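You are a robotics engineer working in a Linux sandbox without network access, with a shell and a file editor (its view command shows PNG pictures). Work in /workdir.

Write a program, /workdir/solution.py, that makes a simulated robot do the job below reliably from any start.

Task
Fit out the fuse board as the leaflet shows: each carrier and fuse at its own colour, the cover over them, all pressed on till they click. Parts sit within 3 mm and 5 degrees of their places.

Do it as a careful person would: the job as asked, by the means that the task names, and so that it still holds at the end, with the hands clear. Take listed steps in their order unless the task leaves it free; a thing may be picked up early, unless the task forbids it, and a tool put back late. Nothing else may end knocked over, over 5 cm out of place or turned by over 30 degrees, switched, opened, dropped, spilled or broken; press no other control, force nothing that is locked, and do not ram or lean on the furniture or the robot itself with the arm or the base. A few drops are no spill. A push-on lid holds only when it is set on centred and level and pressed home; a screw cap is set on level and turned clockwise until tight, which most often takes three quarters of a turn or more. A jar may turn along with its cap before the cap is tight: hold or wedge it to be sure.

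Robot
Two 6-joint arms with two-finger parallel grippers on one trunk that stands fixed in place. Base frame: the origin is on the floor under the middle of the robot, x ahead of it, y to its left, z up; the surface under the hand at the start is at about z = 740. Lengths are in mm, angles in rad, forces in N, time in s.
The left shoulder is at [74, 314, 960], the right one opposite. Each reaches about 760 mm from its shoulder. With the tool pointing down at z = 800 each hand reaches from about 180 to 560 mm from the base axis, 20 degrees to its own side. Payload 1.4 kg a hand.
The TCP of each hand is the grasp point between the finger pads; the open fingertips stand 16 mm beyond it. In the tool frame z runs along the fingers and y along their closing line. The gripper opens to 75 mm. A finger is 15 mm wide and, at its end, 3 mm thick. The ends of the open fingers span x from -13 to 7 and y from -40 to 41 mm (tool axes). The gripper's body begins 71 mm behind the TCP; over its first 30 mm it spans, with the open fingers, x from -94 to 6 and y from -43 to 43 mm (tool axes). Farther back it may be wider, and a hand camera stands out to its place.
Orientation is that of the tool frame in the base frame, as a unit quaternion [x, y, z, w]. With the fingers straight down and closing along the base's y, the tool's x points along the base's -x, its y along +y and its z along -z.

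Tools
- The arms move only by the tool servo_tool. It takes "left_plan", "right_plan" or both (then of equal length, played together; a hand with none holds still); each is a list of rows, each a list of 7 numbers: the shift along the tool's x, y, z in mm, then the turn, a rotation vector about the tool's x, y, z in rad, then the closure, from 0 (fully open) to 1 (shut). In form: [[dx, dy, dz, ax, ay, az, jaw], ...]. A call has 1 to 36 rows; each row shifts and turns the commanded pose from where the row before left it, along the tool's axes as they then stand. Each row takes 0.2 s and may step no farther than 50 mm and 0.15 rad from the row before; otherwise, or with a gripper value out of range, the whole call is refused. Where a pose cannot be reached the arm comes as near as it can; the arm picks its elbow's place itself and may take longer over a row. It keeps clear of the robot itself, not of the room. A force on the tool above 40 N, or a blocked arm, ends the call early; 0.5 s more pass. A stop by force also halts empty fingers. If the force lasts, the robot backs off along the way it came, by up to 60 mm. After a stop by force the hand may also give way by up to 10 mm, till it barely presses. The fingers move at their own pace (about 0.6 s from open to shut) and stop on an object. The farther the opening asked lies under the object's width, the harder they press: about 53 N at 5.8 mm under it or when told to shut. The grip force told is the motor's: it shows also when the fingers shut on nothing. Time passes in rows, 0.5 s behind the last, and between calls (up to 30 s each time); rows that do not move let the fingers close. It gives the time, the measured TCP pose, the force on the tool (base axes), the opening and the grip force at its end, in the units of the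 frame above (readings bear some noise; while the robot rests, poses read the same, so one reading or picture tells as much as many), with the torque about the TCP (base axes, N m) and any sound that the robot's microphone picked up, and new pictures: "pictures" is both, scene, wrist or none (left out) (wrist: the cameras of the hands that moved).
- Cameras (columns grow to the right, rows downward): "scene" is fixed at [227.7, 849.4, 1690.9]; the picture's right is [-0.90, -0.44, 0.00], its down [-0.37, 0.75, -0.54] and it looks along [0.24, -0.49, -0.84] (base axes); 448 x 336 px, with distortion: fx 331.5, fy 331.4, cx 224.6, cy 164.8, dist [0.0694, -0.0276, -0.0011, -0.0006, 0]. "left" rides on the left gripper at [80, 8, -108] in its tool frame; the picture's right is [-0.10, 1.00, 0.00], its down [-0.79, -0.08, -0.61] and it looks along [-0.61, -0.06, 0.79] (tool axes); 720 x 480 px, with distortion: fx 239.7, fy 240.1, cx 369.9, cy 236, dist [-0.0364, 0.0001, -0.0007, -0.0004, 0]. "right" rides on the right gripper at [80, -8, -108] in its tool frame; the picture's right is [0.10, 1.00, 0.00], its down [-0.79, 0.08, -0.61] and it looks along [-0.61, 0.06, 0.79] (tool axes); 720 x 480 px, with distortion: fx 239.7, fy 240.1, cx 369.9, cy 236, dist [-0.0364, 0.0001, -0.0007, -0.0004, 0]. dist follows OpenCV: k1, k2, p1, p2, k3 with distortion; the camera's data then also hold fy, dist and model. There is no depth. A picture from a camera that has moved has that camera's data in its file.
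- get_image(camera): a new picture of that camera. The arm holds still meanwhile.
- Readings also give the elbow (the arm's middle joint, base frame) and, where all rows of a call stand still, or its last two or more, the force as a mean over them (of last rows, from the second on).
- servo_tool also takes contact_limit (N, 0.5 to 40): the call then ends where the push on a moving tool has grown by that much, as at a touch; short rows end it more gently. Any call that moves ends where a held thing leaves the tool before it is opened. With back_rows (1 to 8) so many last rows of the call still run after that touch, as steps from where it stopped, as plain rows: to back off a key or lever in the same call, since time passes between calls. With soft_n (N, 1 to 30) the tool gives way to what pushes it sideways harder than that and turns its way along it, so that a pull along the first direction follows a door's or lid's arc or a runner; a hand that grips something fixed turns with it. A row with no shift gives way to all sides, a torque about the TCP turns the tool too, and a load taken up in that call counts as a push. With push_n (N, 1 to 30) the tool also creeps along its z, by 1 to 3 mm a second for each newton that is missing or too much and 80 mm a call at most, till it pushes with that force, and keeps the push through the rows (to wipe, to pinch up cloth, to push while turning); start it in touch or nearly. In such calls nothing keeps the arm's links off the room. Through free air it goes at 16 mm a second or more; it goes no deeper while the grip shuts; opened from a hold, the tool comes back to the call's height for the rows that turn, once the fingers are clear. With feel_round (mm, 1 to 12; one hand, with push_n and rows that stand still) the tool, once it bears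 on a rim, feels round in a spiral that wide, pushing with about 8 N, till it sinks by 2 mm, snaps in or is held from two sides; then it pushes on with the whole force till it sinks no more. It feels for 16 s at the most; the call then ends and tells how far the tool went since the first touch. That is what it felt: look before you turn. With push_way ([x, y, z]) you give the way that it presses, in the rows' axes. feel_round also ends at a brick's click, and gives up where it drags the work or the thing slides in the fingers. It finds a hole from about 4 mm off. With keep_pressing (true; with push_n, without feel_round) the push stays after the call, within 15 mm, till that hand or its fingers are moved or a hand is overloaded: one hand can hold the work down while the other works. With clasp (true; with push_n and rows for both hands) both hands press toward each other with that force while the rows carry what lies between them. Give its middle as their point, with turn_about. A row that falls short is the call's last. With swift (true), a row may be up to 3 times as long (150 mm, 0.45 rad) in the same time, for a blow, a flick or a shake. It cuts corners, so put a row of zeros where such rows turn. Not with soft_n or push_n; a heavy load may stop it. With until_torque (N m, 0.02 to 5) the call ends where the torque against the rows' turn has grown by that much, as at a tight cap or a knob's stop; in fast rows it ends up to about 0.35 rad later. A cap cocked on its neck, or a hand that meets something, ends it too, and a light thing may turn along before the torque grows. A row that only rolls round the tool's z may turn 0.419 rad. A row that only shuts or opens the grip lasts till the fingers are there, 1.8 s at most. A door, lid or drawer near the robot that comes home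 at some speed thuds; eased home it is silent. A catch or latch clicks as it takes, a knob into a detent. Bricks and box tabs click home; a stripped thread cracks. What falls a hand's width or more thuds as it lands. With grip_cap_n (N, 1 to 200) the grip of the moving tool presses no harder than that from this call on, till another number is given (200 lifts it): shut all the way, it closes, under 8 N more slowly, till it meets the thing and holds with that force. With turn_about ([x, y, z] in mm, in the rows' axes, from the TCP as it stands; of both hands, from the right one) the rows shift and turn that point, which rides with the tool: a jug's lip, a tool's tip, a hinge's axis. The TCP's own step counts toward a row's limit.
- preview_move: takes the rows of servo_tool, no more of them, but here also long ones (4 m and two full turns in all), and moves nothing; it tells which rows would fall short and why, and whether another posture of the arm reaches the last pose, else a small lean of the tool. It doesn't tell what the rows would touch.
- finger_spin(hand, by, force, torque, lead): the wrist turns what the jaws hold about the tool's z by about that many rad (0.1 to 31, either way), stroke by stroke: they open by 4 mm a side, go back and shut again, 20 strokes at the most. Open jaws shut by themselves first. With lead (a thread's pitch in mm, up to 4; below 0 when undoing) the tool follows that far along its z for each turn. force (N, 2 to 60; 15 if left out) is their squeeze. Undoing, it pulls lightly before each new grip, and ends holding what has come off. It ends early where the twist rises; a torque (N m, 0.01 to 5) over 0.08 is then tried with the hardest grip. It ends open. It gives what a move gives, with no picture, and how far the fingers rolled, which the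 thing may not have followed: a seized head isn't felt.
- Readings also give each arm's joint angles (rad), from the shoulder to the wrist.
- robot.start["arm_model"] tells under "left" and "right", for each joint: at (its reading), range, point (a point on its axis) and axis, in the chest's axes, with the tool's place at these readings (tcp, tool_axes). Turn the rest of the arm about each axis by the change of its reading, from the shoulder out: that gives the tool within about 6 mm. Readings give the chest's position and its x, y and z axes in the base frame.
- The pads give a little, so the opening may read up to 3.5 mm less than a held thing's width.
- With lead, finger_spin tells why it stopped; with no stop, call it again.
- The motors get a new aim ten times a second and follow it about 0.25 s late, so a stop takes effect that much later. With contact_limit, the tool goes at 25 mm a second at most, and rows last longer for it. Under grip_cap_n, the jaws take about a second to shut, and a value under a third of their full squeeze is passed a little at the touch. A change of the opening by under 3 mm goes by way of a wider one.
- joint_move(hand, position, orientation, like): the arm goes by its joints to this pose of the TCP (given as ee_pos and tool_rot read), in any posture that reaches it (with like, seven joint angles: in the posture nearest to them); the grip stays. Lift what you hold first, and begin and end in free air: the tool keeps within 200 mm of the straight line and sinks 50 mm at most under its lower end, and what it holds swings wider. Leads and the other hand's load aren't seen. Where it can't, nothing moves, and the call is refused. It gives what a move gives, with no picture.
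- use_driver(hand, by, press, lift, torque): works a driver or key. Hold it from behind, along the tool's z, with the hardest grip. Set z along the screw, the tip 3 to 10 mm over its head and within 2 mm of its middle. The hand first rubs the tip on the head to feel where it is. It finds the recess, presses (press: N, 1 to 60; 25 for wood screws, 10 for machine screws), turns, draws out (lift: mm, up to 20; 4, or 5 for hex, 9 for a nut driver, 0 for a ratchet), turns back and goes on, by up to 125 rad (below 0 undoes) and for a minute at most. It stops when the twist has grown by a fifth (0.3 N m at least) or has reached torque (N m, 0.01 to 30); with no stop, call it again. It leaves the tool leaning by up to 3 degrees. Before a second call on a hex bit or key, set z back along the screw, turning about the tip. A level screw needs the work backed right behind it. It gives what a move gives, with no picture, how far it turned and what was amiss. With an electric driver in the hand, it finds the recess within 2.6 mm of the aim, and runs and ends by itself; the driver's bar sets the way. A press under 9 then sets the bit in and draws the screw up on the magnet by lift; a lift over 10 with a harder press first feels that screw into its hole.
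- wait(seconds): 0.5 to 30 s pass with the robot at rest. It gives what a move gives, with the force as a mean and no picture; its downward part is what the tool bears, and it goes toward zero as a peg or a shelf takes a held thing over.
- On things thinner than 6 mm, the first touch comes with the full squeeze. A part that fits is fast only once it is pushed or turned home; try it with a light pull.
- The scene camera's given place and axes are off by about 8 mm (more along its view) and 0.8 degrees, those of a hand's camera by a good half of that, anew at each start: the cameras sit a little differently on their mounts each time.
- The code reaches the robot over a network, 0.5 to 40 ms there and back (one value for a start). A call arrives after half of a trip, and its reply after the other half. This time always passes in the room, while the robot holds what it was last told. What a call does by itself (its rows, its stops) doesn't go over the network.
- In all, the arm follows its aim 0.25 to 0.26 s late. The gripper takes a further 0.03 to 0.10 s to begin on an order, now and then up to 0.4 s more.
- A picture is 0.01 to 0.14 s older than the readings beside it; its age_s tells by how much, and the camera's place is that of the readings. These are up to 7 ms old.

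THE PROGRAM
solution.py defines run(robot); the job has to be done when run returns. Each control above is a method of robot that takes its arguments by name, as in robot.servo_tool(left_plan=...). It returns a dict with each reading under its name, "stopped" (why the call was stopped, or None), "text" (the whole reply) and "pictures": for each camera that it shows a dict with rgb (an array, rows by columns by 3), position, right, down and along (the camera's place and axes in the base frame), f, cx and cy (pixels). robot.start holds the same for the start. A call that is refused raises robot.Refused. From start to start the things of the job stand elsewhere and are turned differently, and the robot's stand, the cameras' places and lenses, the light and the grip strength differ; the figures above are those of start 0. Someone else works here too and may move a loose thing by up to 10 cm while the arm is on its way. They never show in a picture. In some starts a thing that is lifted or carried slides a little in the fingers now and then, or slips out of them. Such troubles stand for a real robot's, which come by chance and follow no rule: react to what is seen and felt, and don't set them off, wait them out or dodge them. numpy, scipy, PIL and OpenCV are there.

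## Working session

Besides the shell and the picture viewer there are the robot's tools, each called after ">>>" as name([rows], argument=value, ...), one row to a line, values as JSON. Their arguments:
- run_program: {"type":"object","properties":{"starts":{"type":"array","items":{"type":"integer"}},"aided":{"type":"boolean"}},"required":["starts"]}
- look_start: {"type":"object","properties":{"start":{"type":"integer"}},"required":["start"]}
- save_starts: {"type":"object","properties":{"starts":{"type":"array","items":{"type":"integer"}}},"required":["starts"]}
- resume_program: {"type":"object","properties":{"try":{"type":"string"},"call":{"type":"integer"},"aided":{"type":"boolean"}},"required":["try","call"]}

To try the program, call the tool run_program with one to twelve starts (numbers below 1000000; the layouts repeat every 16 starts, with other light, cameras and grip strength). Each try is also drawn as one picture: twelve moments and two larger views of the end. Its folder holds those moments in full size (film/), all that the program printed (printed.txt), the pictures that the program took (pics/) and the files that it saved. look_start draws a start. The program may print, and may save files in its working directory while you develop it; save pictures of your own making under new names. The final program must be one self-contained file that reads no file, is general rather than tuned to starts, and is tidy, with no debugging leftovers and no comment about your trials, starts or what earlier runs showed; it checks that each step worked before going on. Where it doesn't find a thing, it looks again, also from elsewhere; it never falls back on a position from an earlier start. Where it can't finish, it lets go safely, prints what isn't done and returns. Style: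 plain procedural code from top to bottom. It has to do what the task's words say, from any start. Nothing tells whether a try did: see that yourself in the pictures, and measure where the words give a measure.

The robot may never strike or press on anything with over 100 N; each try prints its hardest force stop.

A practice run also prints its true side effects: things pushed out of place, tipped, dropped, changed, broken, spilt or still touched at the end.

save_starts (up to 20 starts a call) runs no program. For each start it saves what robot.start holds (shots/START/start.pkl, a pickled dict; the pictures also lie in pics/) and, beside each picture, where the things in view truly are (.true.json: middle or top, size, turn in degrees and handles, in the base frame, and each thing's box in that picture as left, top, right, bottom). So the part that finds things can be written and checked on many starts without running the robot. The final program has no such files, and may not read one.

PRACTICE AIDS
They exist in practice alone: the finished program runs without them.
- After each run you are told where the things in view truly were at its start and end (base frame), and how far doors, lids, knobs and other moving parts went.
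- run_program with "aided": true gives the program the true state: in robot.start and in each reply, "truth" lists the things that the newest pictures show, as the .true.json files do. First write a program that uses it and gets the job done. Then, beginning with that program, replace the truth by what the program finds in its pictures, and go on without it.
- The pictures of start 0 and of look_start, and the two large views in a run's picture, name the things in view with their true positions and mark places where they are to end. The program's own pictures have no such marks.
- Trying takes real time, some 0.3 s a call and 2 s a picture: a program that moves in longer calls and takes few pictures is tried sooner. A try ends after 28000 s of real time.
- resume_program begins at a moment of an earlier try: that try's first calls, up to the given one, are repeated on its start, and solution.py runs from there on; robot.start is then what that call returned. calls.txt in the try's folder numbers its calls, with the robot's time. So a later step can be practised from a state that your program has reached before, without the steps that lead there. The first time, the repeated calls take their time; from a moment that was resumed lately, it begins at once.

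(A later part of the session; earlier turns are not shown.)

View /workdir/v/a.png

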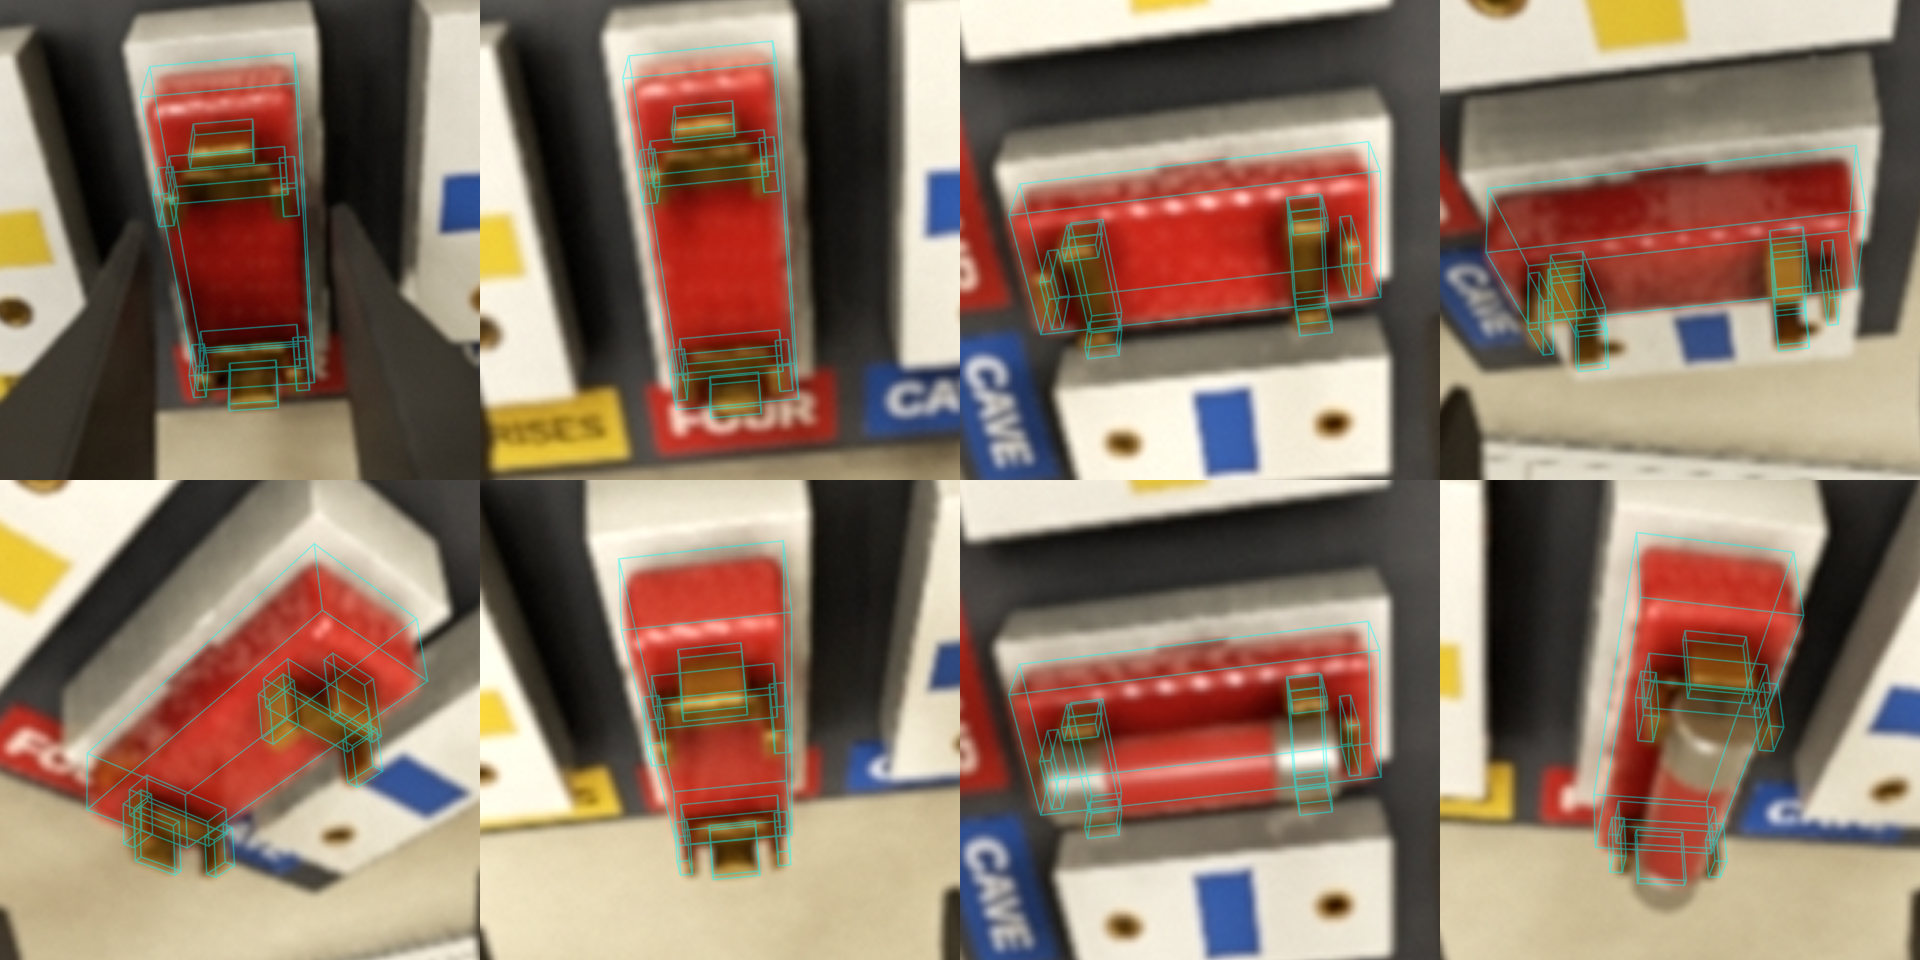

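```bash
cd /workdir; ls; ls p; wc -l p/*; cat p/01_head.py p/02_geom.py p/03_kin.py
```

```text
V.pkl
V2.pkl
boards.pkl
cal
dev.py
fing.pkl
lm.py
mont.py
p
pics
runs
shots
solution.py
src
start0
t1.py
t10.py
t11.py
t12.py
t13.py
t14.py
t15.py
t2.py
t3.py
t4.py
t5.py
t6.py
t7.py
t8.py
t9.py
v
01_head.py
02_geom.py
03_kin.py
05_cam.py
06_board.py
   24 p/01_head.py
   64 p/02_geom.py
   83 p/03_kin.py
  176 p/05_cam.py
  107 p/06_board.py
  454 total
"""Fit out the fuse board: four carriers, then four fuses, then the cover.

Lengths are in mm and angles in rad. Poses are 4 x 4 matrices in a frame that is the robot's base
frame raised to the table top. The readings of the arms are a few degrees off, so both arms are
first calibrated on the board; every grasp and every insertion is then guided by the hand cameras.
"""
import itertools
from types import SimpleNamespace

import cv2
import numpy as np
from scipy.optimize import least_squares
from scipy.spatial.transform import Rotation

X, Y, Z = np.eye(3)
CORNERS = np.array(list(itertools.product((-1.0, 1.0), repeat=3)))
TABLE_HEIGHT = 740.0
COLOURS = ("green", "yellow", "red", "blue")


class Trouble(Exception):
    """A step did not work out."""


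# ---------------------------------------------------------------- poses

def pose(shift=(0, 0, 0), turn=(0, 0, 0)):
    """Pose from a shift and a rotation vector; both may be stacked."""
    shift, turn = np.broadcast_arrays(np.asarray(shift, float), np.asarray(turn, float))
    T = np.zeros(shift.shape[:-1] + (4, 4))
    T[..., :3, :3] = Rotation.from_rotvec(turn.reshape(-1, 3).copy()).as_matrix().reshape(T[..., :3, :3].shape)
    T[..., :3, 3] = shift
    T[..., 3, 3] = 1
    return T


def as_vector(T):
    """Shift and rotation vector of a pose."""
    turn = Rotation.from_matrix(T[..., :3, :3].reshape(-1, 3, 3)).as_rotvec()
    return np.concatenate([T[..., :3, 3], turn.reshape(T.shape[:-2] + (3,))], -1)


def inverse(T):
    U = T.copy()
    U[..., :3, :3] = np.swapaxes(T[..., :3, :3], -1, -2)
    U[..., :3, 3:] = -U[..., :3, :3] @ T[..., :3, 3:]
    return U


def apply(T, points):
    """Rows of points carried by a pose, or by each of a stack of poses."""
    return np.asarray(points, float) @ np.swapaxes(T[..., :3, :3], -1, -2) + T[..., None, :3, 3]


def between(A, B, share):
    """The poses at the given shares of the straight way from A to B."""
    step = np.multiply.outer(share, as_vector(inverse(A) @ B))
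    return A @ pose(step[..., :3], step[..., 3:])


def raised(T, height):
    return pose(np.multiply.outer(height, Z)) @ T


def length(vectors):
    return np.linalg.norm(vectors, axis=-1)


def unit(vectors):
    return vectors / np.maximum(length(vectors), 1e-9)[..., None]


def box(T, low, high):
    """A box, given by two corners in the frame T, as (pose of its middle, half sizes)."""
    return T @ pose(np.add(low, high) / 2), np.subtract(high, low) / 2


def behind(points, eye, boxes):
    """Which points the boxes hide from the eye."""
    hidden = np.zeros(len(points), bool)
    for T, half in boxes:
        start = apply(inverse(T), points)
        way = apply(inverse(T), [eye]) - start + 1e-9
        near, far = np.sort([(-half - start) / way, (half - start) / way], axis=0)
        hidden |= (far.min(1) > np.maximum(near.max(1), 0)) & (near.max(1) < 1)
    return hidden


# ---------------------------------------------------------------- arm model

SHOULDER = np.array([60.0, 300.0, 0.0])          # of the left arm, from the chest
LINKS = np.array([(0, 0, 0), (20, 0, 0), (0, 0, 264), (-60, 0, 245), (0, 0, 73.9), (0, 0, 0), (44, 0, 166.4)])
AXES = np.array([Z, Y, Y, Y, X, Z])
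LOWEST = np.array([-1.5, -0.9, 0.27, -1.5, -1.5, -2.02])
HIGHEST = np.array([1.5, 2.02, 2.9, 1.5, 1.5, 2.02])


def forward(q):
    """Tool pose relative to the shoulder."""
    T = np.eye(4)
    for i in range(6):
        T = T @ pose(LINKS[i], np.multiply.outer(q[..., i], AXES[i]))
    return T @ pose(LINKS[6])


def backward(T):
    """Elbow-up joints for tool poses relative to the shoulder; NaN beyond the arm's length."""
    wrist = T[..., :3, 3] - T[..., :3, :3] @ LINKS[6]
    swing = np.arctan2(wrist[..., 1], wrist[..., 0])
    outward = np.cos(swing) * T[..., 0, 2] + np.sin(swing) * T[..., 1, 2]
    across = np.cos(swing)[..., None] * T[..., 1, :3] - np.sin(swing)[..., None] * T[..., 0, :3]
    pitch = np.arctan2(outward, T[..., 2, 2]) % (2 * np.pi)
    out = length(wrist[..., :2]) - LINKS[1, 0] - LINKS[4, 2] * np.sin(pitch)
    up = wrist[..., 2] - LINKS[4, 2] * np.cos(pitch)
    upper, fore = length(LINKS[2:4])
    with np.errstate(invalid="ignore"):
        bend = np.arccos((out ** 2 + up ** 2 - upper ** 2 - fore ** 2) / (2 * upper * fore))
    shoulder = np.arctan2(out, up) - np.arctan2(fore * np.sin(bend), upper + fore * np.cos(bend))
    elbow = bend - np.arctan2(LINKS[3, 0], LINKS[3, 2])
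    return np.stack([swing, shoulder, elbow, pitch - shoulder - elbow, -np.arcsin(np.clip(across[..., 2], -1, 1)),
                     np.arctan2(across[..., 0], across[..., 1])], -1)


def tool_at(arm, q):
    """Where the tool truly is at these joint readings."""
    return arm.base @ forward(q + arm.zero)


def joints_for(arm, T):
    """The joint readings at which the tool truly is at T."""
    return backward(inverse(arm.base) @ T) - arm.zero


def slack(q):
    """How far the joints are from their nearest stop; negative where out of reach."""
    return np.nan_to_num(np.minimum(q - LOWEST, HIGHEST - q).min(-1), nan=-1.0)


def jacobian(arm, q, point):
    """Shift of a point that rides with the tool, and turn of the tool, for each joint."""
    T, columns = arm.base, []
    for link, axis, angle in zip(LINKS, AXES, q + arm.zero):
        T = T @ pose(link, axis * angle)
        columns.append(np.r_[np.cross(T[:3, :3] @ axis, point - T[:3, 3]), T[:3, :3] @ axis])
    return np.array(columns).T


def read_pose(arm):
    turn = Rotation.from_quat(arm.reply[arm.name + "_tool_rot"]).as_rotvec()
    return pose(arm.reply[arm.name + "_ee_pos"] - arm.shoulder, turn)


def take_readings(arm, reply):
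    """Store a reply; the coarse joint readings are refined with the finer TCP reading."""
    arm.reply, arm.gap = reply, reply[arm.name + "_finger_gap"]
    j = reply[arm.name + "_joint angles"]
    q = np.array([j[0], j[1], j[3], j[4], j[5] - np.pi / 2, j[6]]) * [-arm.side, 1, 1, 1, -arm.side, -arm.side]
    places = forward(q + np.vstack([np.zeros(6), np.eye(6) * 1e-4]))[:, :3, 3]
    rates = (places[1:] - places[0]) / 1e-4
    arm.q = q + rates @ np.linalg.solve(rates.T @ rates + 1e3 * np.eye(3), read_pose(arm)[:3, 3] - places[0])


def new_arm(robot, name, side):
    arm = SimpleNamespace(robot=robot, name=name, side=side, zero=np.zeros(6), mount=None, jaw=0.0, clicks=0)
    arm.shoulder = np.round(robot.start["chest position"]) + SHOULDER * [1, side, 1]
    arm.base = pose(arm.shoulder - TABLE_HEIGHT * Z)
    take_readings(arm, robot.start)
    arm.command = read_pose(arm)
    return arm
```

```bash
cd /workdir; cat p/05_cam.py p/06_board.py
```

```text
# ---------------------------------------------------------------- pictures

# Outline of the finger on the +y side as the hand camera sees it, with y counted from its pad.
FINGER_OUTLINE = np.array([(-58, 0, -60), (-42, 0, -35), (-19.3, 0, 0), (-5.3, 0, 16), (5.4, 0, 16), (5.4, 1.5, 16),
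                           (7.2, 6.2, -13), (7.6, 23, -54), (7.6, 23, -64)])
PALM_OUTLINE = np.array([(9, -62, -62), (9, 62, -62), (-10, 42, -125), (-10, -42, -125)])


def new_view(arm, picture):
    """A hand camera's picture with the state of the arm and the camera's calibrated pose."""
    if arm.mount is None:
        turn = Rotation.from_matrix(np.c_[picture["right"], picture["down"], picture["along"]]).as_rotvec()
        arm.mount = inverse(forward(arm.q)) @ pose(picture["position"] - arm.shoulder, turn)
    return SimpleNamespace(rgb=picture["rgb"], focal=np.array([picture["f"], picture["fy"]]),
                           centre=np.array([picture["cx"], picture["cy"]]), lens=np.array(picture["dist"], float),
                           arm=arm, q=arm.q, gap=arm.gap, camera=tool_at(arm, arm.q) @ arm.mount, clear=None,
                           balanced=None)


def project(view, points):
    """Pixels of points; those outside the lens's field land far off the picture."""
    local = (np.asarray(points, float) - view.camera[:3, 3]) @ view.camera[:3, :3]
    depth = np.maximum(local[..., 2], length(local[..., :2]) / 2.8 + 1e-6)
    x, y = local[..., 0] / depth, local[..., 1] / depth
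    k1, k2, p1, p2, k3 = view.lens
    r = x * x + y * y
    gain = 1 + r * (k1 + r * (k2 + r * k3))
    return view.centre + view.focal * np.stack([x * gain + 2 * p1 * x * y + p2 * (r + 2 * x * x),
                                                y * gain + 2 * p2 * x * y + p1 * (r + 2 * y * y)], -1)


def rays(view, pixels):
    ideal = (np.reshape(pixels, (-1, 1, 2)) - view.centre) / view.focal
    flat = cv2.undistortPointsIter(ideal, np.eye(3), view.lens, None, None, (3, 20, 1e-6))[:, 0]
    return unit(np.c_[flat, np.ones(len(flat))] @ view.camera[:3, :3].T)


def on_level(view, pixels, height):
    """Where the rays of these pixels come down to a height."""
    eye, ways = view.camera[:3, 3], rays(view, pixels)
    return eye + ways * ((height - eye[2]) / np.minimum(ways[:, 2:], -1e-3))


def sample(image, pixels):
    """Values of an image between its pixels; zero outside it."""
    flat = np.float32(pixels).reshape(-1, 2)
    grid = np.resize(flat, (len(flat) // 256 + 1, 256, 2))
    values = cv2.remap(np.asarray(image, np.float32), grid, None, cv2.INTER_LINEAR)
    return values.reshape((-1,) + image.shape[2:])[:len(flat)].reshape(np.shape(pixels)[:-1] + image.shape[2:])


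def finger_outlines(gap):
    return [(FINGER_OUTLINE + Y * gap / 2) * [1, side, 1] for side in (-1, 1)]


def clear_mask(view):
    """The pixels that show neither the gripper nor the picture's rim."""
    if view.clear is None:
        view.clear = np.zeros(view.rgb.shape[:2], np.uint8)
        view.clear[4:-4, 4:-4] = 1
        for outline in finger_outlines(view.gap) + [PALM_OUTLINE]:
            pixels = [np.int32(np.round(project(view, apply(view.camera @ inverse(view.arm.mount), outline))))]
            cv2.polylines(cv2.fillPoly(view.clear, pixels, 0), pixels, True, 0, 5)
    return view.clear


def in_sight(view, points, boxes=()):
    return (sample(clear_mask(view), project(view, points)) > 0.99) & ~behind(points, view.camera[:3, 3], boxes)


def along_lines(starts, ends, spacing, margin):
    """Points along straight edges, a margin short of their ends, and the edges' directions."""
    points, ways = [], []
    for start, end in zip(np.asarray(starts, float), np.asarray(ends, float)):
        span, way = length(end - start), unit(end - start)
        steps = np.linspace(margin, span - margin, int(span / spacing) + 2)
        points.append(start + steps[:, None] * way)
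        ways.append(np.tile(way, (len(steps), 1)))
    return np.vstack(points), np.vstack(ways)


def any_edge(profiles):
    return length(np.gradient(profiles, axis=1))


def find_edges(view, points, ways, reach, strength):
    """Search across projected edges: the normals, the offset of the best edge and its strength."""
    pixels = project(view, points)
    normals = unit(project(view, points + ways) - pixels)[:, ::-1] * [1, -1]
    steps = np.arange(-reach - 1, reach + 1.01, 0.5)
    profiles = sample(view.rgb, pixels[:, None] + steps[:, None] * normals[:, None])
    response = strength(cv2.GaussianBlur(profiles, (5, 1), 1.0))
    best = (response * (1 - 0.5 * (steps / reach) ** 2))[:, 2:-2].argmax(1) + 2
    before, peak, after = (response[np.arange(len(best)), best + i] for i in (-1, 0, 1))
    fine = 0.5 * (before - after) / np.minimum(before - 2 * peak + after, -1e-6)
    return normals, steps[best] + 0.5 * np.clip(fine, -1, 1), peak * (abs(fine) < 1)


def fit_edges(views, T, outline, reaches, spread, strength=any_edge, faintest=3.0, prior=None):
    """Fit a pose so that the outline lies on the edges in the pictures.

    outline(view, T) gives edge points and their directions in the thing's frame. spread tells how
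    far the pose may lie from the prior along and about the thing's axes. The result holds the pose,
    its information matrix, and the number and share of the points that lie on an edge.
    """
    prior, stiffness = T if prior is None else prior, np.diag(1 / np.square(spread, dtype=float))
    for reach in reaches:
        rates, offsets, found = [np.zeros((0, 6))], [[]], [[]]
        for view in views:
            local, ways = outline(view, T)
            if len(local):
                points = apply(T, local)
                normals, offset, peak = find_edges(view, points, ways @ T[:3, :3].T, reach, strength)
                moved = project(view, points[:, None] + T[:3, :3].T * 0.01) - project(view, points)[:, None]
                slope = (moved * normals[:, None]).sum(2) * 100
                rates.append(np.c_[slope, np.cross(local, slope)])
                offsets.append(offset)
                found.append(peak > faintest)
        rates, offsets, found = np.vstack(rates), np.concatenate(offsets), np.concatenate(found)
        step, away = np.zeros(6), as_vector(inverse(prior) @ T)
        for scale in np.array([1, 0.6, 0.4, 0.25, 0.2, 0.2]) * reach:
            weights = found / (scale ** 2 + (offsets - rates @ step) ** 2)
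            information = (rates.T * weights) @ rates + stiffness
            step = np.linalg.solve(information, (rates.T * weights) @ offsets - stiffness @ away)
        T = T @ pose(step[:3], step[3:])
    hits = (found * (abs(offsets - rates @ step) < 0.7)).sum()
    return SimpleNamespace(pose=T, information=information, hits=hits, share=hits / max(len(found), 1))


def calibrate_mount(arm, views):
    """Find how the camera sits on the hand from the outline of the open, dark fingers."""
    brightest = np.max([view.rgb.max(2) / np.median(view.rgb.max(2)) for view in views], 0)
    shadow = SimpleNamespace(**vars(views[0]))
    shadow.rgb, shadow.camera = np.dstack([np.minimum(brightest, 1.05) * 200] * 3), arm.mount
    left, right = finger_outlines(shadow.gap)
    edges = along_lines([*left[2:], *right[1:-1]], [*left[1:-1], *right[2:]], 5, 0.5)
    fit = fit_edges([shadow], np.eye(4), lambda view, T: edges, (40, 25, 12, 6, 3, 2), [4] * 3 + [0.005] * 3,
                    lambda profiles: np.gradient(profiles[..., 0], axis=1))
    arm.fit = fit
    arm.mount = arm.finger_mount = inverse(fit.pose) @ arm.mount if fit.share > 0.4 else arm.mount
    for view in views:
        view.camera, view.clear = tool_at(arm, view.q) @ arm.mount, None


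# ---------------------------------------------------------------- colours

# Hue, its tolerance (degrees) and least saturation, once the table has been made grey.
TINTS = {"green": (130, 35, 0.3), "yellow": (52, 10, 0.42), "red": (358, 13, 0.45), "blue": (222, 20, 0.55),
         "brown": (24, 9, 0.6)}


def balanced(view):
    """The picture in multiples of the table's colour."""
    if view.balanced is None:
        rows, columns = np.nonzero(clear_mask(view)[::8, ::8])
        x, y, _ = on_level(view, np.c_[columns, rows] * 8.0, 0).T
        shown = view.rgb[rows * 8, columns * 8]
        table = (x > 300) & (x < 900) & (abs(y - 200) < 500) & (shown.max(1) > 0.6 * np.percentile(shown.max(1), 80))
        view.table = np.maximum(np.median(shown[table] if table.sum() > 30 else shown, 0), 1).astype(np.float32)
        view.balanced = view.rgb / view.table
    return view.balanced


def tinted(view, colour):
    hue, tolerance, least = TINTS[colour]
    h, s, v = cv2.split(cv2.cvtColor(balanced(view), cv2.COLOR_RGB2HSV))
    return (abs((h - hue + 180) % 360 - 180) < tolerance) & (s > least) & (s * v > 0.12) & (clear_mask(view) > 0)


def patches(view, colour):
    """Middles and areas of the patches of one colour."""
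    _, _, stats, middles = cv2.connectedComponentsWithStats(np.uint8(tinted(view, colour)))
    big = 1 + np.flatnonzero(stats[1:, cv2.CC_STAT_AREA] >= 6)
    return middles[big], stats[big, cv2.CC_STAT_AREA]


# ---------------------------------------------------------------- the board

# The board's frame lies on the table under the middle of the four blocks, x from green to blue.
BLOCK_X = np.array([-81.0, -27.0, 27.0, 81.0])
BLOCK_TOP, PLATE_TOP, LABEL_Y = 36.7, 18.7, -58.25
MARKS = np.array([(x, 0, BLOCK_TOP) for x in BLOCK_X] + [(x, LABEL_Y, PLATE_TOP) for x in BLOCK_X])


def rectangle(middle, half_x, half_y, spacing, solid):
    """Rows of edge point, direction, and whether a wall drops away under the edge."""
    corners = middle + np.array([(-1, -1, 0), (1, -1, 0), (1, 1, 0), (-1, 1, 0)]) * [half_x, half_y, 0]
    points, ways = along_lines(corners, np.roll(corners, -1, 0), spacing, 3)
    return np.c_[points, ways, np.full(len(points), solid)]


BOARD_EDGES = np.vstack([rectangle(mark, 17.1, 38.1, 8, 1) for mark in MARKS[:4]]
                        + [rectangle(mark, 12.8, 6.8, 8, 0) for mark in MARKS[:4]]
                        + [rectangle(mark, 23.15, 10.65, 8, 0) for mark in MARKS[4:]]
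                        + [rectangle(np.array([0, -9.5, PLATE_TOP]), 124.3, 65, 10, 1)])


def board_boxes(T):
    return ([box(T, (x - 18, -39, 0), (x + 18, 39, BLOCK_TOP - 0.2)) for x in BLOCK_X]
            + [box(T, (-125, -75, 0), (125, 56, PLATE_TOP - 0.2))])


def fit_board(view, T, reaches, boxes=()):
    """Edge fit of the board; None unless most of what should be seen of it is seen."""
    def outline(view, T):
        points, ways, solid = BOARD_EDGES[:, :3], BOARD_EDGES[:, 3:6], BOARD_EDGES[:, 6] > 0
        eye = (inverse(T) @ view.camera)[:3, 3]
        wall_in_view = solid & (((eye - points) * np.cross(ways, Z)).sum(1) > 0)
        keep = ~wall_in_view & in_sight(view, apply(T, points), [*board_boxes(T), *boxes])
        return points[keep], ways[keep]

    fit = fit_edges([view], T, outline, reaches, [15] * 3 + [0.06] * 3, faintest=4.0)
    marks = apply(fit.pose, MARKS + [0, 0, 0.3] + np.outer(np.arange(8) // 4, [0, -8.5, 0]))
    right = [sample(tinted(view, COLOURS[i % 4]), project(view, marks[i]) + CORNERS[::2, :2]).max() > 0.3
             for i in np.flatnonzero(in_sight(view, marks, [*board_boxes(fit.pose), *boxes]))]
    return fit if fit.hits > 50 and fit.share > 0.62 and 2 * sum(right) >= len(right) else None


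def search_board(view, boxes=()):
    """Find the board anywhere in a picture by its rows of coloured stripes and labels."""
    middles = [patches(view, colour)[0] for colour in COLOURS]
    guesses = {}
    for first, second in itertools.combinations(range(8), 2):
        if first // 4 != second // 4 or not (len(middles[first % 4]) and len(middles[second % 4])):
            continue
        for a, b in itertools.product(*(on_level(view, middles[i % 4], MARKS[i, 2]) for i in (first, second))):
            scale = length(b - a) / length(MARKS[second] - MARKS[first])
            if 0.65 < scale < 1.5:
                T = pose(a, Z * np.arctan2(*(b - a)[1::-1]))
                expected = project(view, apply(T, (MARKS - MARKS[first]) * scale))
                pairs = tuple((i, j) for i in range(8) for j, miss in enumerate(length(middles[i % 4] - expected[i]))
                              if miss < 0.3 * length(expected[1] - expected[2]))
                guesses[pairs] = T @ pose(-MARKS[first])
    fits = []
    for pairs in sorted(guesses, key=lambda pairs: -len(dict(pairs)))[:12]:
        if len(dict(pairs)) < 3 or any(fit.share > 0.8 for fit in fits):
            break
        marks, pixels = MARKS[[i for i, _ in pairs]], [middles[i % 4][j] for i, j in pairs]

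        def shifted(x):
            return view.camera @ pose(x[:3] * 60, x[3:] * 0.08) @ inverse(view.camera) @ guesses[pairs]

        x = least_squares(lambda x: np.r_[(project(view, apply(shifted(x), marks)) - pixels).ravel(), x],
                          np.zeros(6), loss="soft_l1", max_nfev=25).x
        fit = fit_board(view, shifted(x), (6, 4, 3, 2, 2), boxes)
        if fit and fit.pose[2, 2] > 0.97 and abs(fit.pose[2, 3]) < 80:
            fits.append(fit)
    return max(fits, key=lambda fit: fit.hits, default=None)


def calibrate(world, views):
    """Fit both arms' base poses and joint zeros, and the board's pose, to sightings of the board."""
    spread = np.array([12, 6, 10, 0.008, 0.025, 0.01, 0.015, 0.02, 0.07, 0.03, 0.06, 0.003, 0.003, 0.003])
    sightings = []
    for arm in world.arms:
        own = [view for view in views if view.arm is arm]
        weights = []
        for view in own:
            T = inverse(view.board)
            lever = np.block([[T[:3, :3], np.cross(T[:3, 3], T[:3, :3].T).T], [np.zeros((3, 3)), T[:3, :3]]])
            play = lever * [0.7, 0.7, 0.7, 0.003, 0.003, 0.003]
            weights.append(np.linalg.inv(np.linalg.cholesky(9 * np.linalg.inv(view.information) + play @ play.T)))
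        sightings.append((np.reshape([view.q for view in own], (-1, 6)),
                          np.reshape([view.board for view in own], (-1, 4, 4)), np.reshape(weights, (-1, 6, 6))))

    def misses(x):
        world.board = pose([*x[:2] * 10, 0], Z * x[2] / 30)
        result = [x[3:]]
        for arm, errors, (q, seen, weights) in zip(world.arms, x[3:].reshape(2, -1) * spread, sightings):
            arm.base = pose(arm.shoulder - TABLE_HEIGHT * Z + errors[:3], errors[3:6])
            arm.zero, arm.mount = np.r_[0, errors[6:11]], pose(turn=errors[11:]) @ arm.finger_mount
            miss = as_vector(inverse(tool_at(arm, q) @ arm.mount @ seen) @ world.board) if len(q) else q
            result.append(np.einsum("nij,nj->ni", weights, miss).ravel())
        return np.concatenate(result)

    nearest = min(views, key=lambda view: length(view.board[:3, 3]))
    T = nearest.camera @ nearest.board
    x = np.r_[T[:2, 3] / 10, np.arctan2(T[1, 0], T[0, 0]) * 30, np.zeros(2 * len(spread))]
    for loss in ("soft_l1", "cauchy"):
        x = least_squares(misses, x, loss=loss, f_scale=3, max_nfev=30).x
    world.misses = misses(x)
```

```bash
cd /workdir; cat dev.py; cat t15.py; cat src/kin.py; cat src/dev2.py; cat src/e6.py
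```

```text
import glob,pickle,sys,os
for f in sorted(glob.glob('/workdir/p/0*.py'))+sorted(glob.glob('/workdir/p/1*.py')): exec(compile(open(f).read(),f,'exec'))
np.set_printoptions(suppress=True,precision=2,linewidth=220)
LOGS=sorted(glob.glob('runs/022*/log.pkl')+glob.glob('runs/014*/log.pkl'),key=lambda f:int(f.split('start')[1].split('/')[0]))
def load(f):
    st,log=pickle.load(open(f,'rb')); robot=SimpleNamespace(start=st)
    arms={'left':new_arm(robot,'left',1),'right':new_arm(robot,'right',-1)}; V=[]
    for i,e in enumerate(log):
        if e['r'].get('pictures'):
            a=arms[e['h']]; take_readings(a,e['r']); v=new_view(a,e['r']['pictures'][e['h']]); v.tag=e['tag']; v.i=i; v.lead=e['qs'][-1]-a.q
            v.truth={t['name']:t for t in e['r'].get('truth',[])}; V.append(v)
    return arms,V
def sheet(ims,cols,name='v/a.png'):
    ims=list(ims)
    while len(ims)%cols: ims.append(ims[0]*0)
    cv2.imwrite(name,np.vstack([np.hstack(ims[i:i+cols]) for i in range(0,len(ims),cols)])[...,::-1])
def crop(v,c,r,size=360,pts=(),text='',img=None):
    s=size/(2*r); M=np.array([[s,0,size/2-s*c[0]],[0,s,size/2-s*c[1]]]); im=cv2.warpAffine(v.rgb if img is None else img,M,(size,size),flags=cv2.INTER_CUBIC)
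    for P,col in zip(pts,[(255,0,255),(0,255,255),(255,255,255)]):
        for u in np.reshape(P,(-1,2)): cv2.circle(im,tuple(np.int32((M@np.r_[u,1])*8)),8,col,-1,cv2.LINE_AA,3)
    cv2.putText(im,text,(3,13),0,.45,(255,0,255),1); return im
def ready(f):
    "calibrated views; truth mapped into the calibrated frame"
    arms,V=load(f); c='cal/'+f.split('/')[1]+'.pkl'; os.makedirs('cal',exist_ok=True); w=SimpleNamespace(arms=list(arms.values()))
    if not os.path.exists(c):
        for a in w.arms: calibrate_mount(a,[v for v in V if v.tag=='survey' and v.arm is a])
        W=[]
        for v in V:
            v.camera=tool_at(v.arm,v.q)@v.arm.mount
            if v.tag in('survey','board'):
                fit=search_board(v)
                if fit: v.board=inverse(v.camera)@fit.pose; v.information=fit.information; W.append(v)
        calibrate(w,W); print(f,len(W),np.sqrt((w.misses[28:]**2).mean()).round(2),[(a.zero*1000).round() for a in w.arms])
        pickle.dump((w.board,[(a.base,a.zero,a.mount) for a in w.arms]),open(c,'wb'))
    w.board,A=pickle.load(open(c,'rb'))
    for a,(b,z,m) in zip(w.arms,A): a.base,a.zero,a.mount=b,z,m
    t=[v.truth['slate fuse board'] for v in V if 'slate fuse board' in v.truth][0]
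    w.G=w.board@inverse(pose([*t['centre'][:2],0],Z*np.radians(t['yaw']))@pose(Y*9.5))
    for v in V:
        v.camera=tool_at(v.arm,v.q)@v.arm.mount; v.clear=v.balanced=None
        v.true={n:w.G@pose(np.array(t['centre'])-740*Z,Z*np.radians(t['yaw'])) for n,t in v.truth.items()}
    return w,V
from dev import *
def anchored(f,tags):
    arms,V=load(f); o=[]
    for v in V:
        if v.tag in tags and v.arm.name=='left':
            fit=search_board(v)
            if fit:
                v.camera=inverse(fit.pose)@v.camera; fit=fit_board(v,np.eye(4),(2,2),[box(np.eye(4),(12,-36,0),(42,36,72))]); v.camera=inverse(fit.pose)@v.camera; o.append(v)
    return o
if __name__=='__main__':
  V=anchored('runs/010_start0/log.pkl',['seat'])+anchored('runs/013_start0/log.pkl',['fseat'])[1:3]
  T=pose([27,0,43.7],Z*np.pi/2); ims=[]
  B=[((-34,-13,-7),(34,13,7))]
  for s in (-1,1):
    B+=[((s*17,-10,7),(s*23,10,13)),((s*26.5,-5,7),(s*28.5,5,19))]+[((s*17,t*9,11),(s*23,t*11.5,20)) for t in (-1,1)]
  for v in V[:8]:
    c=project(v,T[:3,3]); r=240*48/length(v.camera[:3,3]-T[:3,3]); im=crop(v,c,r,480)
    for lo,hi in B:
        U,h=box(T,lo,hi); P=np.int32(((project(v,apply(U,CORNERS*h))-c)*240/r+240)*8)
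        for i in range(8):
            for k in (1,2,4):
                if not i&k: cv2.line(im,tuple(P[i]),tuple(P[i|k]),(0,255,255),1,cv2.LINE_AA,3)
    ims.append(cv2.addWeighted(im,.45,crop(v,c,r,480),.55,0))
  sheet(ims,4)
import numpy as np, pickle, cv2
from scipy.spatial.transform import Rotation as Rot
np.set_printoptions(suppress=True,precision=3,linewidth=200)
BASE={'left':np.array([60.,300.,960.]),'right':np.array([60.,-300.,960.])}
def rx(a): c,s=np.cos(a),np.sin(a); return np.array([[1,0,0],[0,c,-s],[0,s,c]])
def ry(a): c,s=np.cos(a),np.sin(a); return np.array([[c,0,s],[0,1,0],[-s,0,c]])
def rz(a): c,s=np.cos(a),np.sin(a); return np.array([[c,-s,0],[s,c,0],[0,0,1]])
def fk(h,q):
    R=rz(q[0]); p=BASE[h]+R@[20,0,0]
    R=R@ry(q[1]); p=p+R@[0,0,264]
    R=R@ry(q[2]); p=p+R@[-60,0,245]
    R=R@ry(q[3]); p=p+R@[0,0,73.9]
    R=R@rx(q[4])@rz(q[5]); p=p+R@[44,0,166.4]
    T=np.eye(4);T[:3,:3]=R;T[:3,3]=p; return T
def myq(h,j):
    s=-1 if h=='left' else 1
    return np.array([s*j[0],j[1],j[3],j[4],s*(j[5]-np.pi/2),s*j[6]])
def ik(h,T):
    W=T[:3,3]-T[:3,:3]@[44,0,166.4]-BASE[h]
    q1=np.arctan2(W[1],W[0]); R=rz(-q1)@T[:3,:3]
    q5=-np.arcsin(R[1,2]); a=np.arctan2(R[0,2],R[2,2])%(2*np.pi); q6=np.arctan2(R[1,0],R[1,1])
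    r=np.hypot(W[0],W[1])-20-73.9*np.sin(a); z=W[2]-73.9*np.cos(a)
    L1,L2=264,np.hypot(245,60); c=(r*r+z*z-L1*L1-L2*L2)/(2*L1*L2)
    if abs(c)>1: return None
    e=np.arccos(c); q2=np.arctan2(r,z)-np.arctan2(L2*np.sin(e),L1+L2*c); q3=e+np.arctan2(60,245)
    q=np.array([q1,q2,q3,a-q2-q3,q5,q6])
    if abs(q[3])>1.5 or abs(q6)>2.03 or abs(q5)>1.5: return None
    return q
def pose(r,h):
    T=np.eye(4); T[:3,:3]=Rot.from_quat(r[h+'_tool_rot']).as_matrix(); T[:3,3]=r[h+'_ee_pos']; return T
def mk(p,yaw=0,tilt=0,tdir=0):
    T=np.eye(4); T[:3,3]=p; d=np.radians
    T[:3,:3]=rz(d(tdir))@ry(-d(tilt))@rz(d(yaw-tdir))@ry(np.pi); return T
def row(A,B,jaw):
    return [*map(float,A[:3,:3].T@(B[:3,3]-A[:3,3])),*map(float,Rot.from_matrix(A[:3,:3].T@B[:3,:3]).as_rotvec()),float(jaw)]
class Dev:
    def __init__(s,robot):
        s.robot=robot; s.r=robot.start; s.log=[]; s.T={h:pose(s.r,h) for h in BASE}
        s.q={h:myq(h,s.r[h+'_joint angles']) for h in BASE}; s.jaw={h:(0 if s.r[h+'_finger_gap']>70 else 1) for h in BASE}
    def read(s,h): return myq(h,s.r[h+'_joint angles'])
    def path(s,h,qs,jaw=None,tag='',**kw):
        if jaw is not None: s.jaw[h]=jaw
        rows=[]
        for q in qs:
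          while True:
            w=row(s.T[h],fk(h,q),s.jaw[h]); k=np.ceil(max(np.linalg.norm(w[:3])/49,np.linalg.norm(w[3:6])/.148,.5))
            w=[round(x/k,1) for x in w[:3]]+[round(x/k,3) for x in w[3:6]]+w[6:]; rows.append(w)
            D=np.eye(4); D[:3,3]=w[:3]; D[:3,:3]=Rot.from_rotvec(w[3:6]).as_matrix(); s.T[h]=s.T[h]@D
            if k==1: break
        s.r=s.robot.servo_tool(**{h+'_plan':rows},**kw)
        if s.r['stopped']: s.T[h]=pose(s.r,h); qs=list(qs)+[s.read(h)]
        s.q[h]=np.array(qs[-1]); s.log.append(dict(h=h,qs=np.array(qs),r=s.r,tag=tag,kw=kw)); return s.r
    def goq(s,h,q,jaw=None,still=0,nmin=1,**kw):
        n=nmin
        while True:
            qs=[s.q[h]+(q-s.q[h])*i/n for i in range(n+1)]; Ts=[fk(h,x) for x in qs]
            rs=np.array([row(a,b,0) for a,b in zip(Ts,Ts[1:])])
            if np.linalg.norm(rs[:,:3],axis=1).max()<40 and np.linalg.norm(rs[:,3:6],axis=1).max()<0.14: break
            n+=1
        return s.path(h,qs[1:]+[q]*still,jaw,**kw)
    def go(s,h,T,jaw=None,**kw):
        q=ik(h,T)
        if q is None: print('no ik',T[:3,3]); return None
        return s.goq(h,q,jaw,**kw)
    def show(s,h,tag=''):
        r=s.r; print(tag,'t',r['time_s'],'cmd',fk(h,s.q[h])[:3,3].round(1),'pos',r[h+'_ee_pos'],'dq',((s.read(h)-s.q[h])*1000).round(0),'F',r[h+'_wrist_force'],'gap',r[h+'_finger_gap'],r[h+'_finger_force'],r['stopped'] or '',{k:v for k,v in r.items() if not k.startswith(('left','right','chest')) and k not in('text','stopped','time_s','truth','pictures')} or '')
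    def save(s): pickle.dump((s.robot.start,s.log),open('log.pkl','wb'))
def jac(h,q):
    T=fk(h,q); J=np.zeros((6,6))
    for i in range(6):
        d=np.array(q,float); d[i]+=1e-5; U=fk(h,d)
        J[:3,i]=(U[:3,3]-T[:3,3])/1e-5; S=U[:3,:3]@T[:3,:3].T; J[3:,i]=np.array([S[2,1],S[0,2],S[1,0]])/1e-5
    return J
import builtins
LOG=open('dev.txt','w') if __name__!='dev2' else None
def print(*a): builtins.print(*a,file=LOG,flush=True)
def inv(T):
    o=np.eye(4); o[:3,:3]=T[:3,:3].T; o[:3,3]=-T[:3,:3].T@T[:3,3]; return o
def se3(v):
    T=np.eye(4); T[:3,:3]=cv2.Rodrigues(np.array(v[3:6],float))[0]; T[:3,3]=v[:3]; return T
OFF=np.array([1,-1,-7,-77,4,-88])/1000; SH=np.array([-20,3,-3.])
def tik(h,T):
    T=T.copy(); T[:3,3]-=SH; return ik(h,T)-OFF
def tfk(h,q):
    T=fk(h,q+OFF); T[:3,3]+=SH; return T
UP=np.array([9,22,18,17,16,16])/1000; DN=np.array([9,32,23,16,17,15])/1000
def rd(d,h):
    q=d.read(h); J=jac(h,q)[:3]
    return q+J.T@np.linalg.solve(J@J.T+1e4*np.eye(3),d.r[h+'_ee_pos']-fk(h,q)[:3,3])
def lead(dq,tol=.002): return np.where(dq>tol,UP,np.where(dq<-tol,-DN,(UP-DN)/2))
def line(d,h,T,step=25,**kw):
    q=rd(d,h); A=tfk(h,q); rv=Rot.from_matrix(A[:3,:3].T@T[:3,:3]).as_rotvec()
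    n=int(max(1,np.ceil(np.linalg.norm(T[:3,3]-A[:3,3])/step),np.ceil(np.linalg.norm(rv)/.08))); qs=[]
    for i in range(1,n+1):
        U=A@se3(np.r_[0,0,0,rv*i/n]); U[:3,3]=A[:3,3]+(T[:3,3]-A[:3,3])*i/n; qn=tik(h,U)
        l=lead(qn-q,.002/n)
        if i==1: qs+=[(d.q[h]+q+l)/2,q+l]
        qs.append(qn+l); q=qn
    qs+=[qs[-1]]*2
    while len(qs)>36: d.path(h,qs[:30]); qs=qs[30:]
    return d.path(h,qs,**kw)
def err(d,h,T):
    A=tfk(h,rd(d,h)); return np.r_[A[:3,3]-T[:3,3],Rot.from_matrix(A[:3,:3]@T[:3,:3].T).as_rotvec(degrees=True)]
def trim(d,h,T,n=6,tol=.5):
    for i in range(n):
        e=err(d,h,T); q=rd(d,h)
        if np.hypot(e[0],e[1])<tol and abs(e[5])<.5: break
        J=jac(h,q)[[0,1,5]][:,3:]; dq=np.r_[0,0,0,np.linalg.solve(J,-np.r_[e[:2],np.radians(e[5])])]
        cur=d.q[h]-q; tolq=np.array([1,1,1,.001,.0015,.004])
        l=np.where(dq>tolq,np.maximum(cur,UP*.8),np.where(dq<-tolq,np.minimum(cur,-DN*.8),np.clip(cur,-DN*.7,UP*.7)))
        d.path(h,[q+l+dq*(abs(dq)>tolq)]*3)
def thing(r,n): return [t for t in r['truth'] if t['name']==n][0]
KP=np.array([80,80,80,10,10,10.])
def push(h,q,F): return jac(h,q+OFF)[:3].T@np.array(F,float)/1000/KP
def extra(r): return {k:v for k,v in r.items() if not k.startswith(('left','right','chest')) and k not in('text','stopped','time_s','truth','pictures')} or ''
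def lookq(d,h,P,dist,roll=None,tilt0=0):
    best=None; az=np.degrees(np.arctan2(P[1]-BASE[h][1],P[0]-60))
    for tilt in range(tilt0,70,5):
        for r in ([roll] if roll is not None else range(-90,91,30)):
            T=mk(P,az+r,tilt,az); T=T@se3([0,0,-dist,0,0,0]); T[:3,3]-=SH
            q=ik(h,T)
            if q is None: continue
            q=q-OFF*(1 if h=='left' else np.array([0,0,0,1,0,0]))
            if abs(q[3])>1.45 or q[2]<.5 or abs(q[5])>2 or q[2]>2.9: continue
            if (T@[80,0,-108,1])[2]<800 or (T@[-94,0,-71,1])[2]<840: continue
            c=tilt+abs(r)*.1
            if best is None or c<best[0]: best=(c,q)
    return None if best is None else best[1]
def run(robot):
    d=Dev(robot)
    HOME=np.array([0,-.45,1.75,1.3,0,0])
    def home(h,a,**kw): d.goq(h,HOME+[a,0,0,0,0,0],**kw)
    things={}
    def note():
        for t in d.r.get('truth',[]): things[t['name']]=t
        if 'reach' in d.r['text'] or d.r['stopped']: print(len(d.log),[l for l in d.r['text'].split('\n') if 'reach' in l or 'stopped' in l])
    def look(h,P,dist,roll=None,tilt0=0,tag=''):
        q=lookq(d,h,P,dist,roll,tilt0)
        if q is None: print('no look',tag); return
        if abs(q[0]-d.q[h][0])>.25:
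            home(h,(q[0]+d.q[h][0])/2); note()
        d.goq(h,q,still=2,pictures='wrist',tag=tag); note()
    try:
        note()
        home('left',d.q['left'][0]); home('right',d.q['right'][0]); home('right',-.3); note()
        for a in (.9,.3,-.2,-.7): home('left',a,still=2,pictures='both' if a==.9 else 'wrist',tag='survey'); note()
        home('left',.7)
        for a in (-.1,.4,.9): home('right',a,still=2,pictures='wrist',tag='survey'); note()
        B=np.array(things['slate fuse board']['centre'])
        for roll,dist in ((0,220),(-70,180),(70,180)): look('right',B,dist,roll,tag='board')
        for n in ('yellow fuse','blue fuse','clear fuse cover'):
            P=np.array(things[n]['centre'])
            look('right',P,150 if 'cover' in n else 90,0,tag=n)
        look('right',P,130,60,tag=n)
        home('right',-.3,jaw=1,still=4,pictures='wrist',tag='shut')
        for roll,dist,tilt in ((0,120,0),(-70,120,10),(70,120,10),(0,170,35)): look('left',B,dist,roll,tilt,tag='board')
        for n in ('red fuse','green fuse','red fuse carrier','green fuse carrier','blue fuse carrier','yellow fuse carrier'):
            P=np.array(things[n]['centre']); look('left',P,90 if np.hypot(P[0]-60,P[1]-300)<600 else 170,tag=n)
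        home('left',.5,jaw=1,still=4,pictures='wrist',tag='shut')
        print({n:t for n,t in things.items() if 'fuse' not in n or 'leaf' in n})
    finally: d.save()
```

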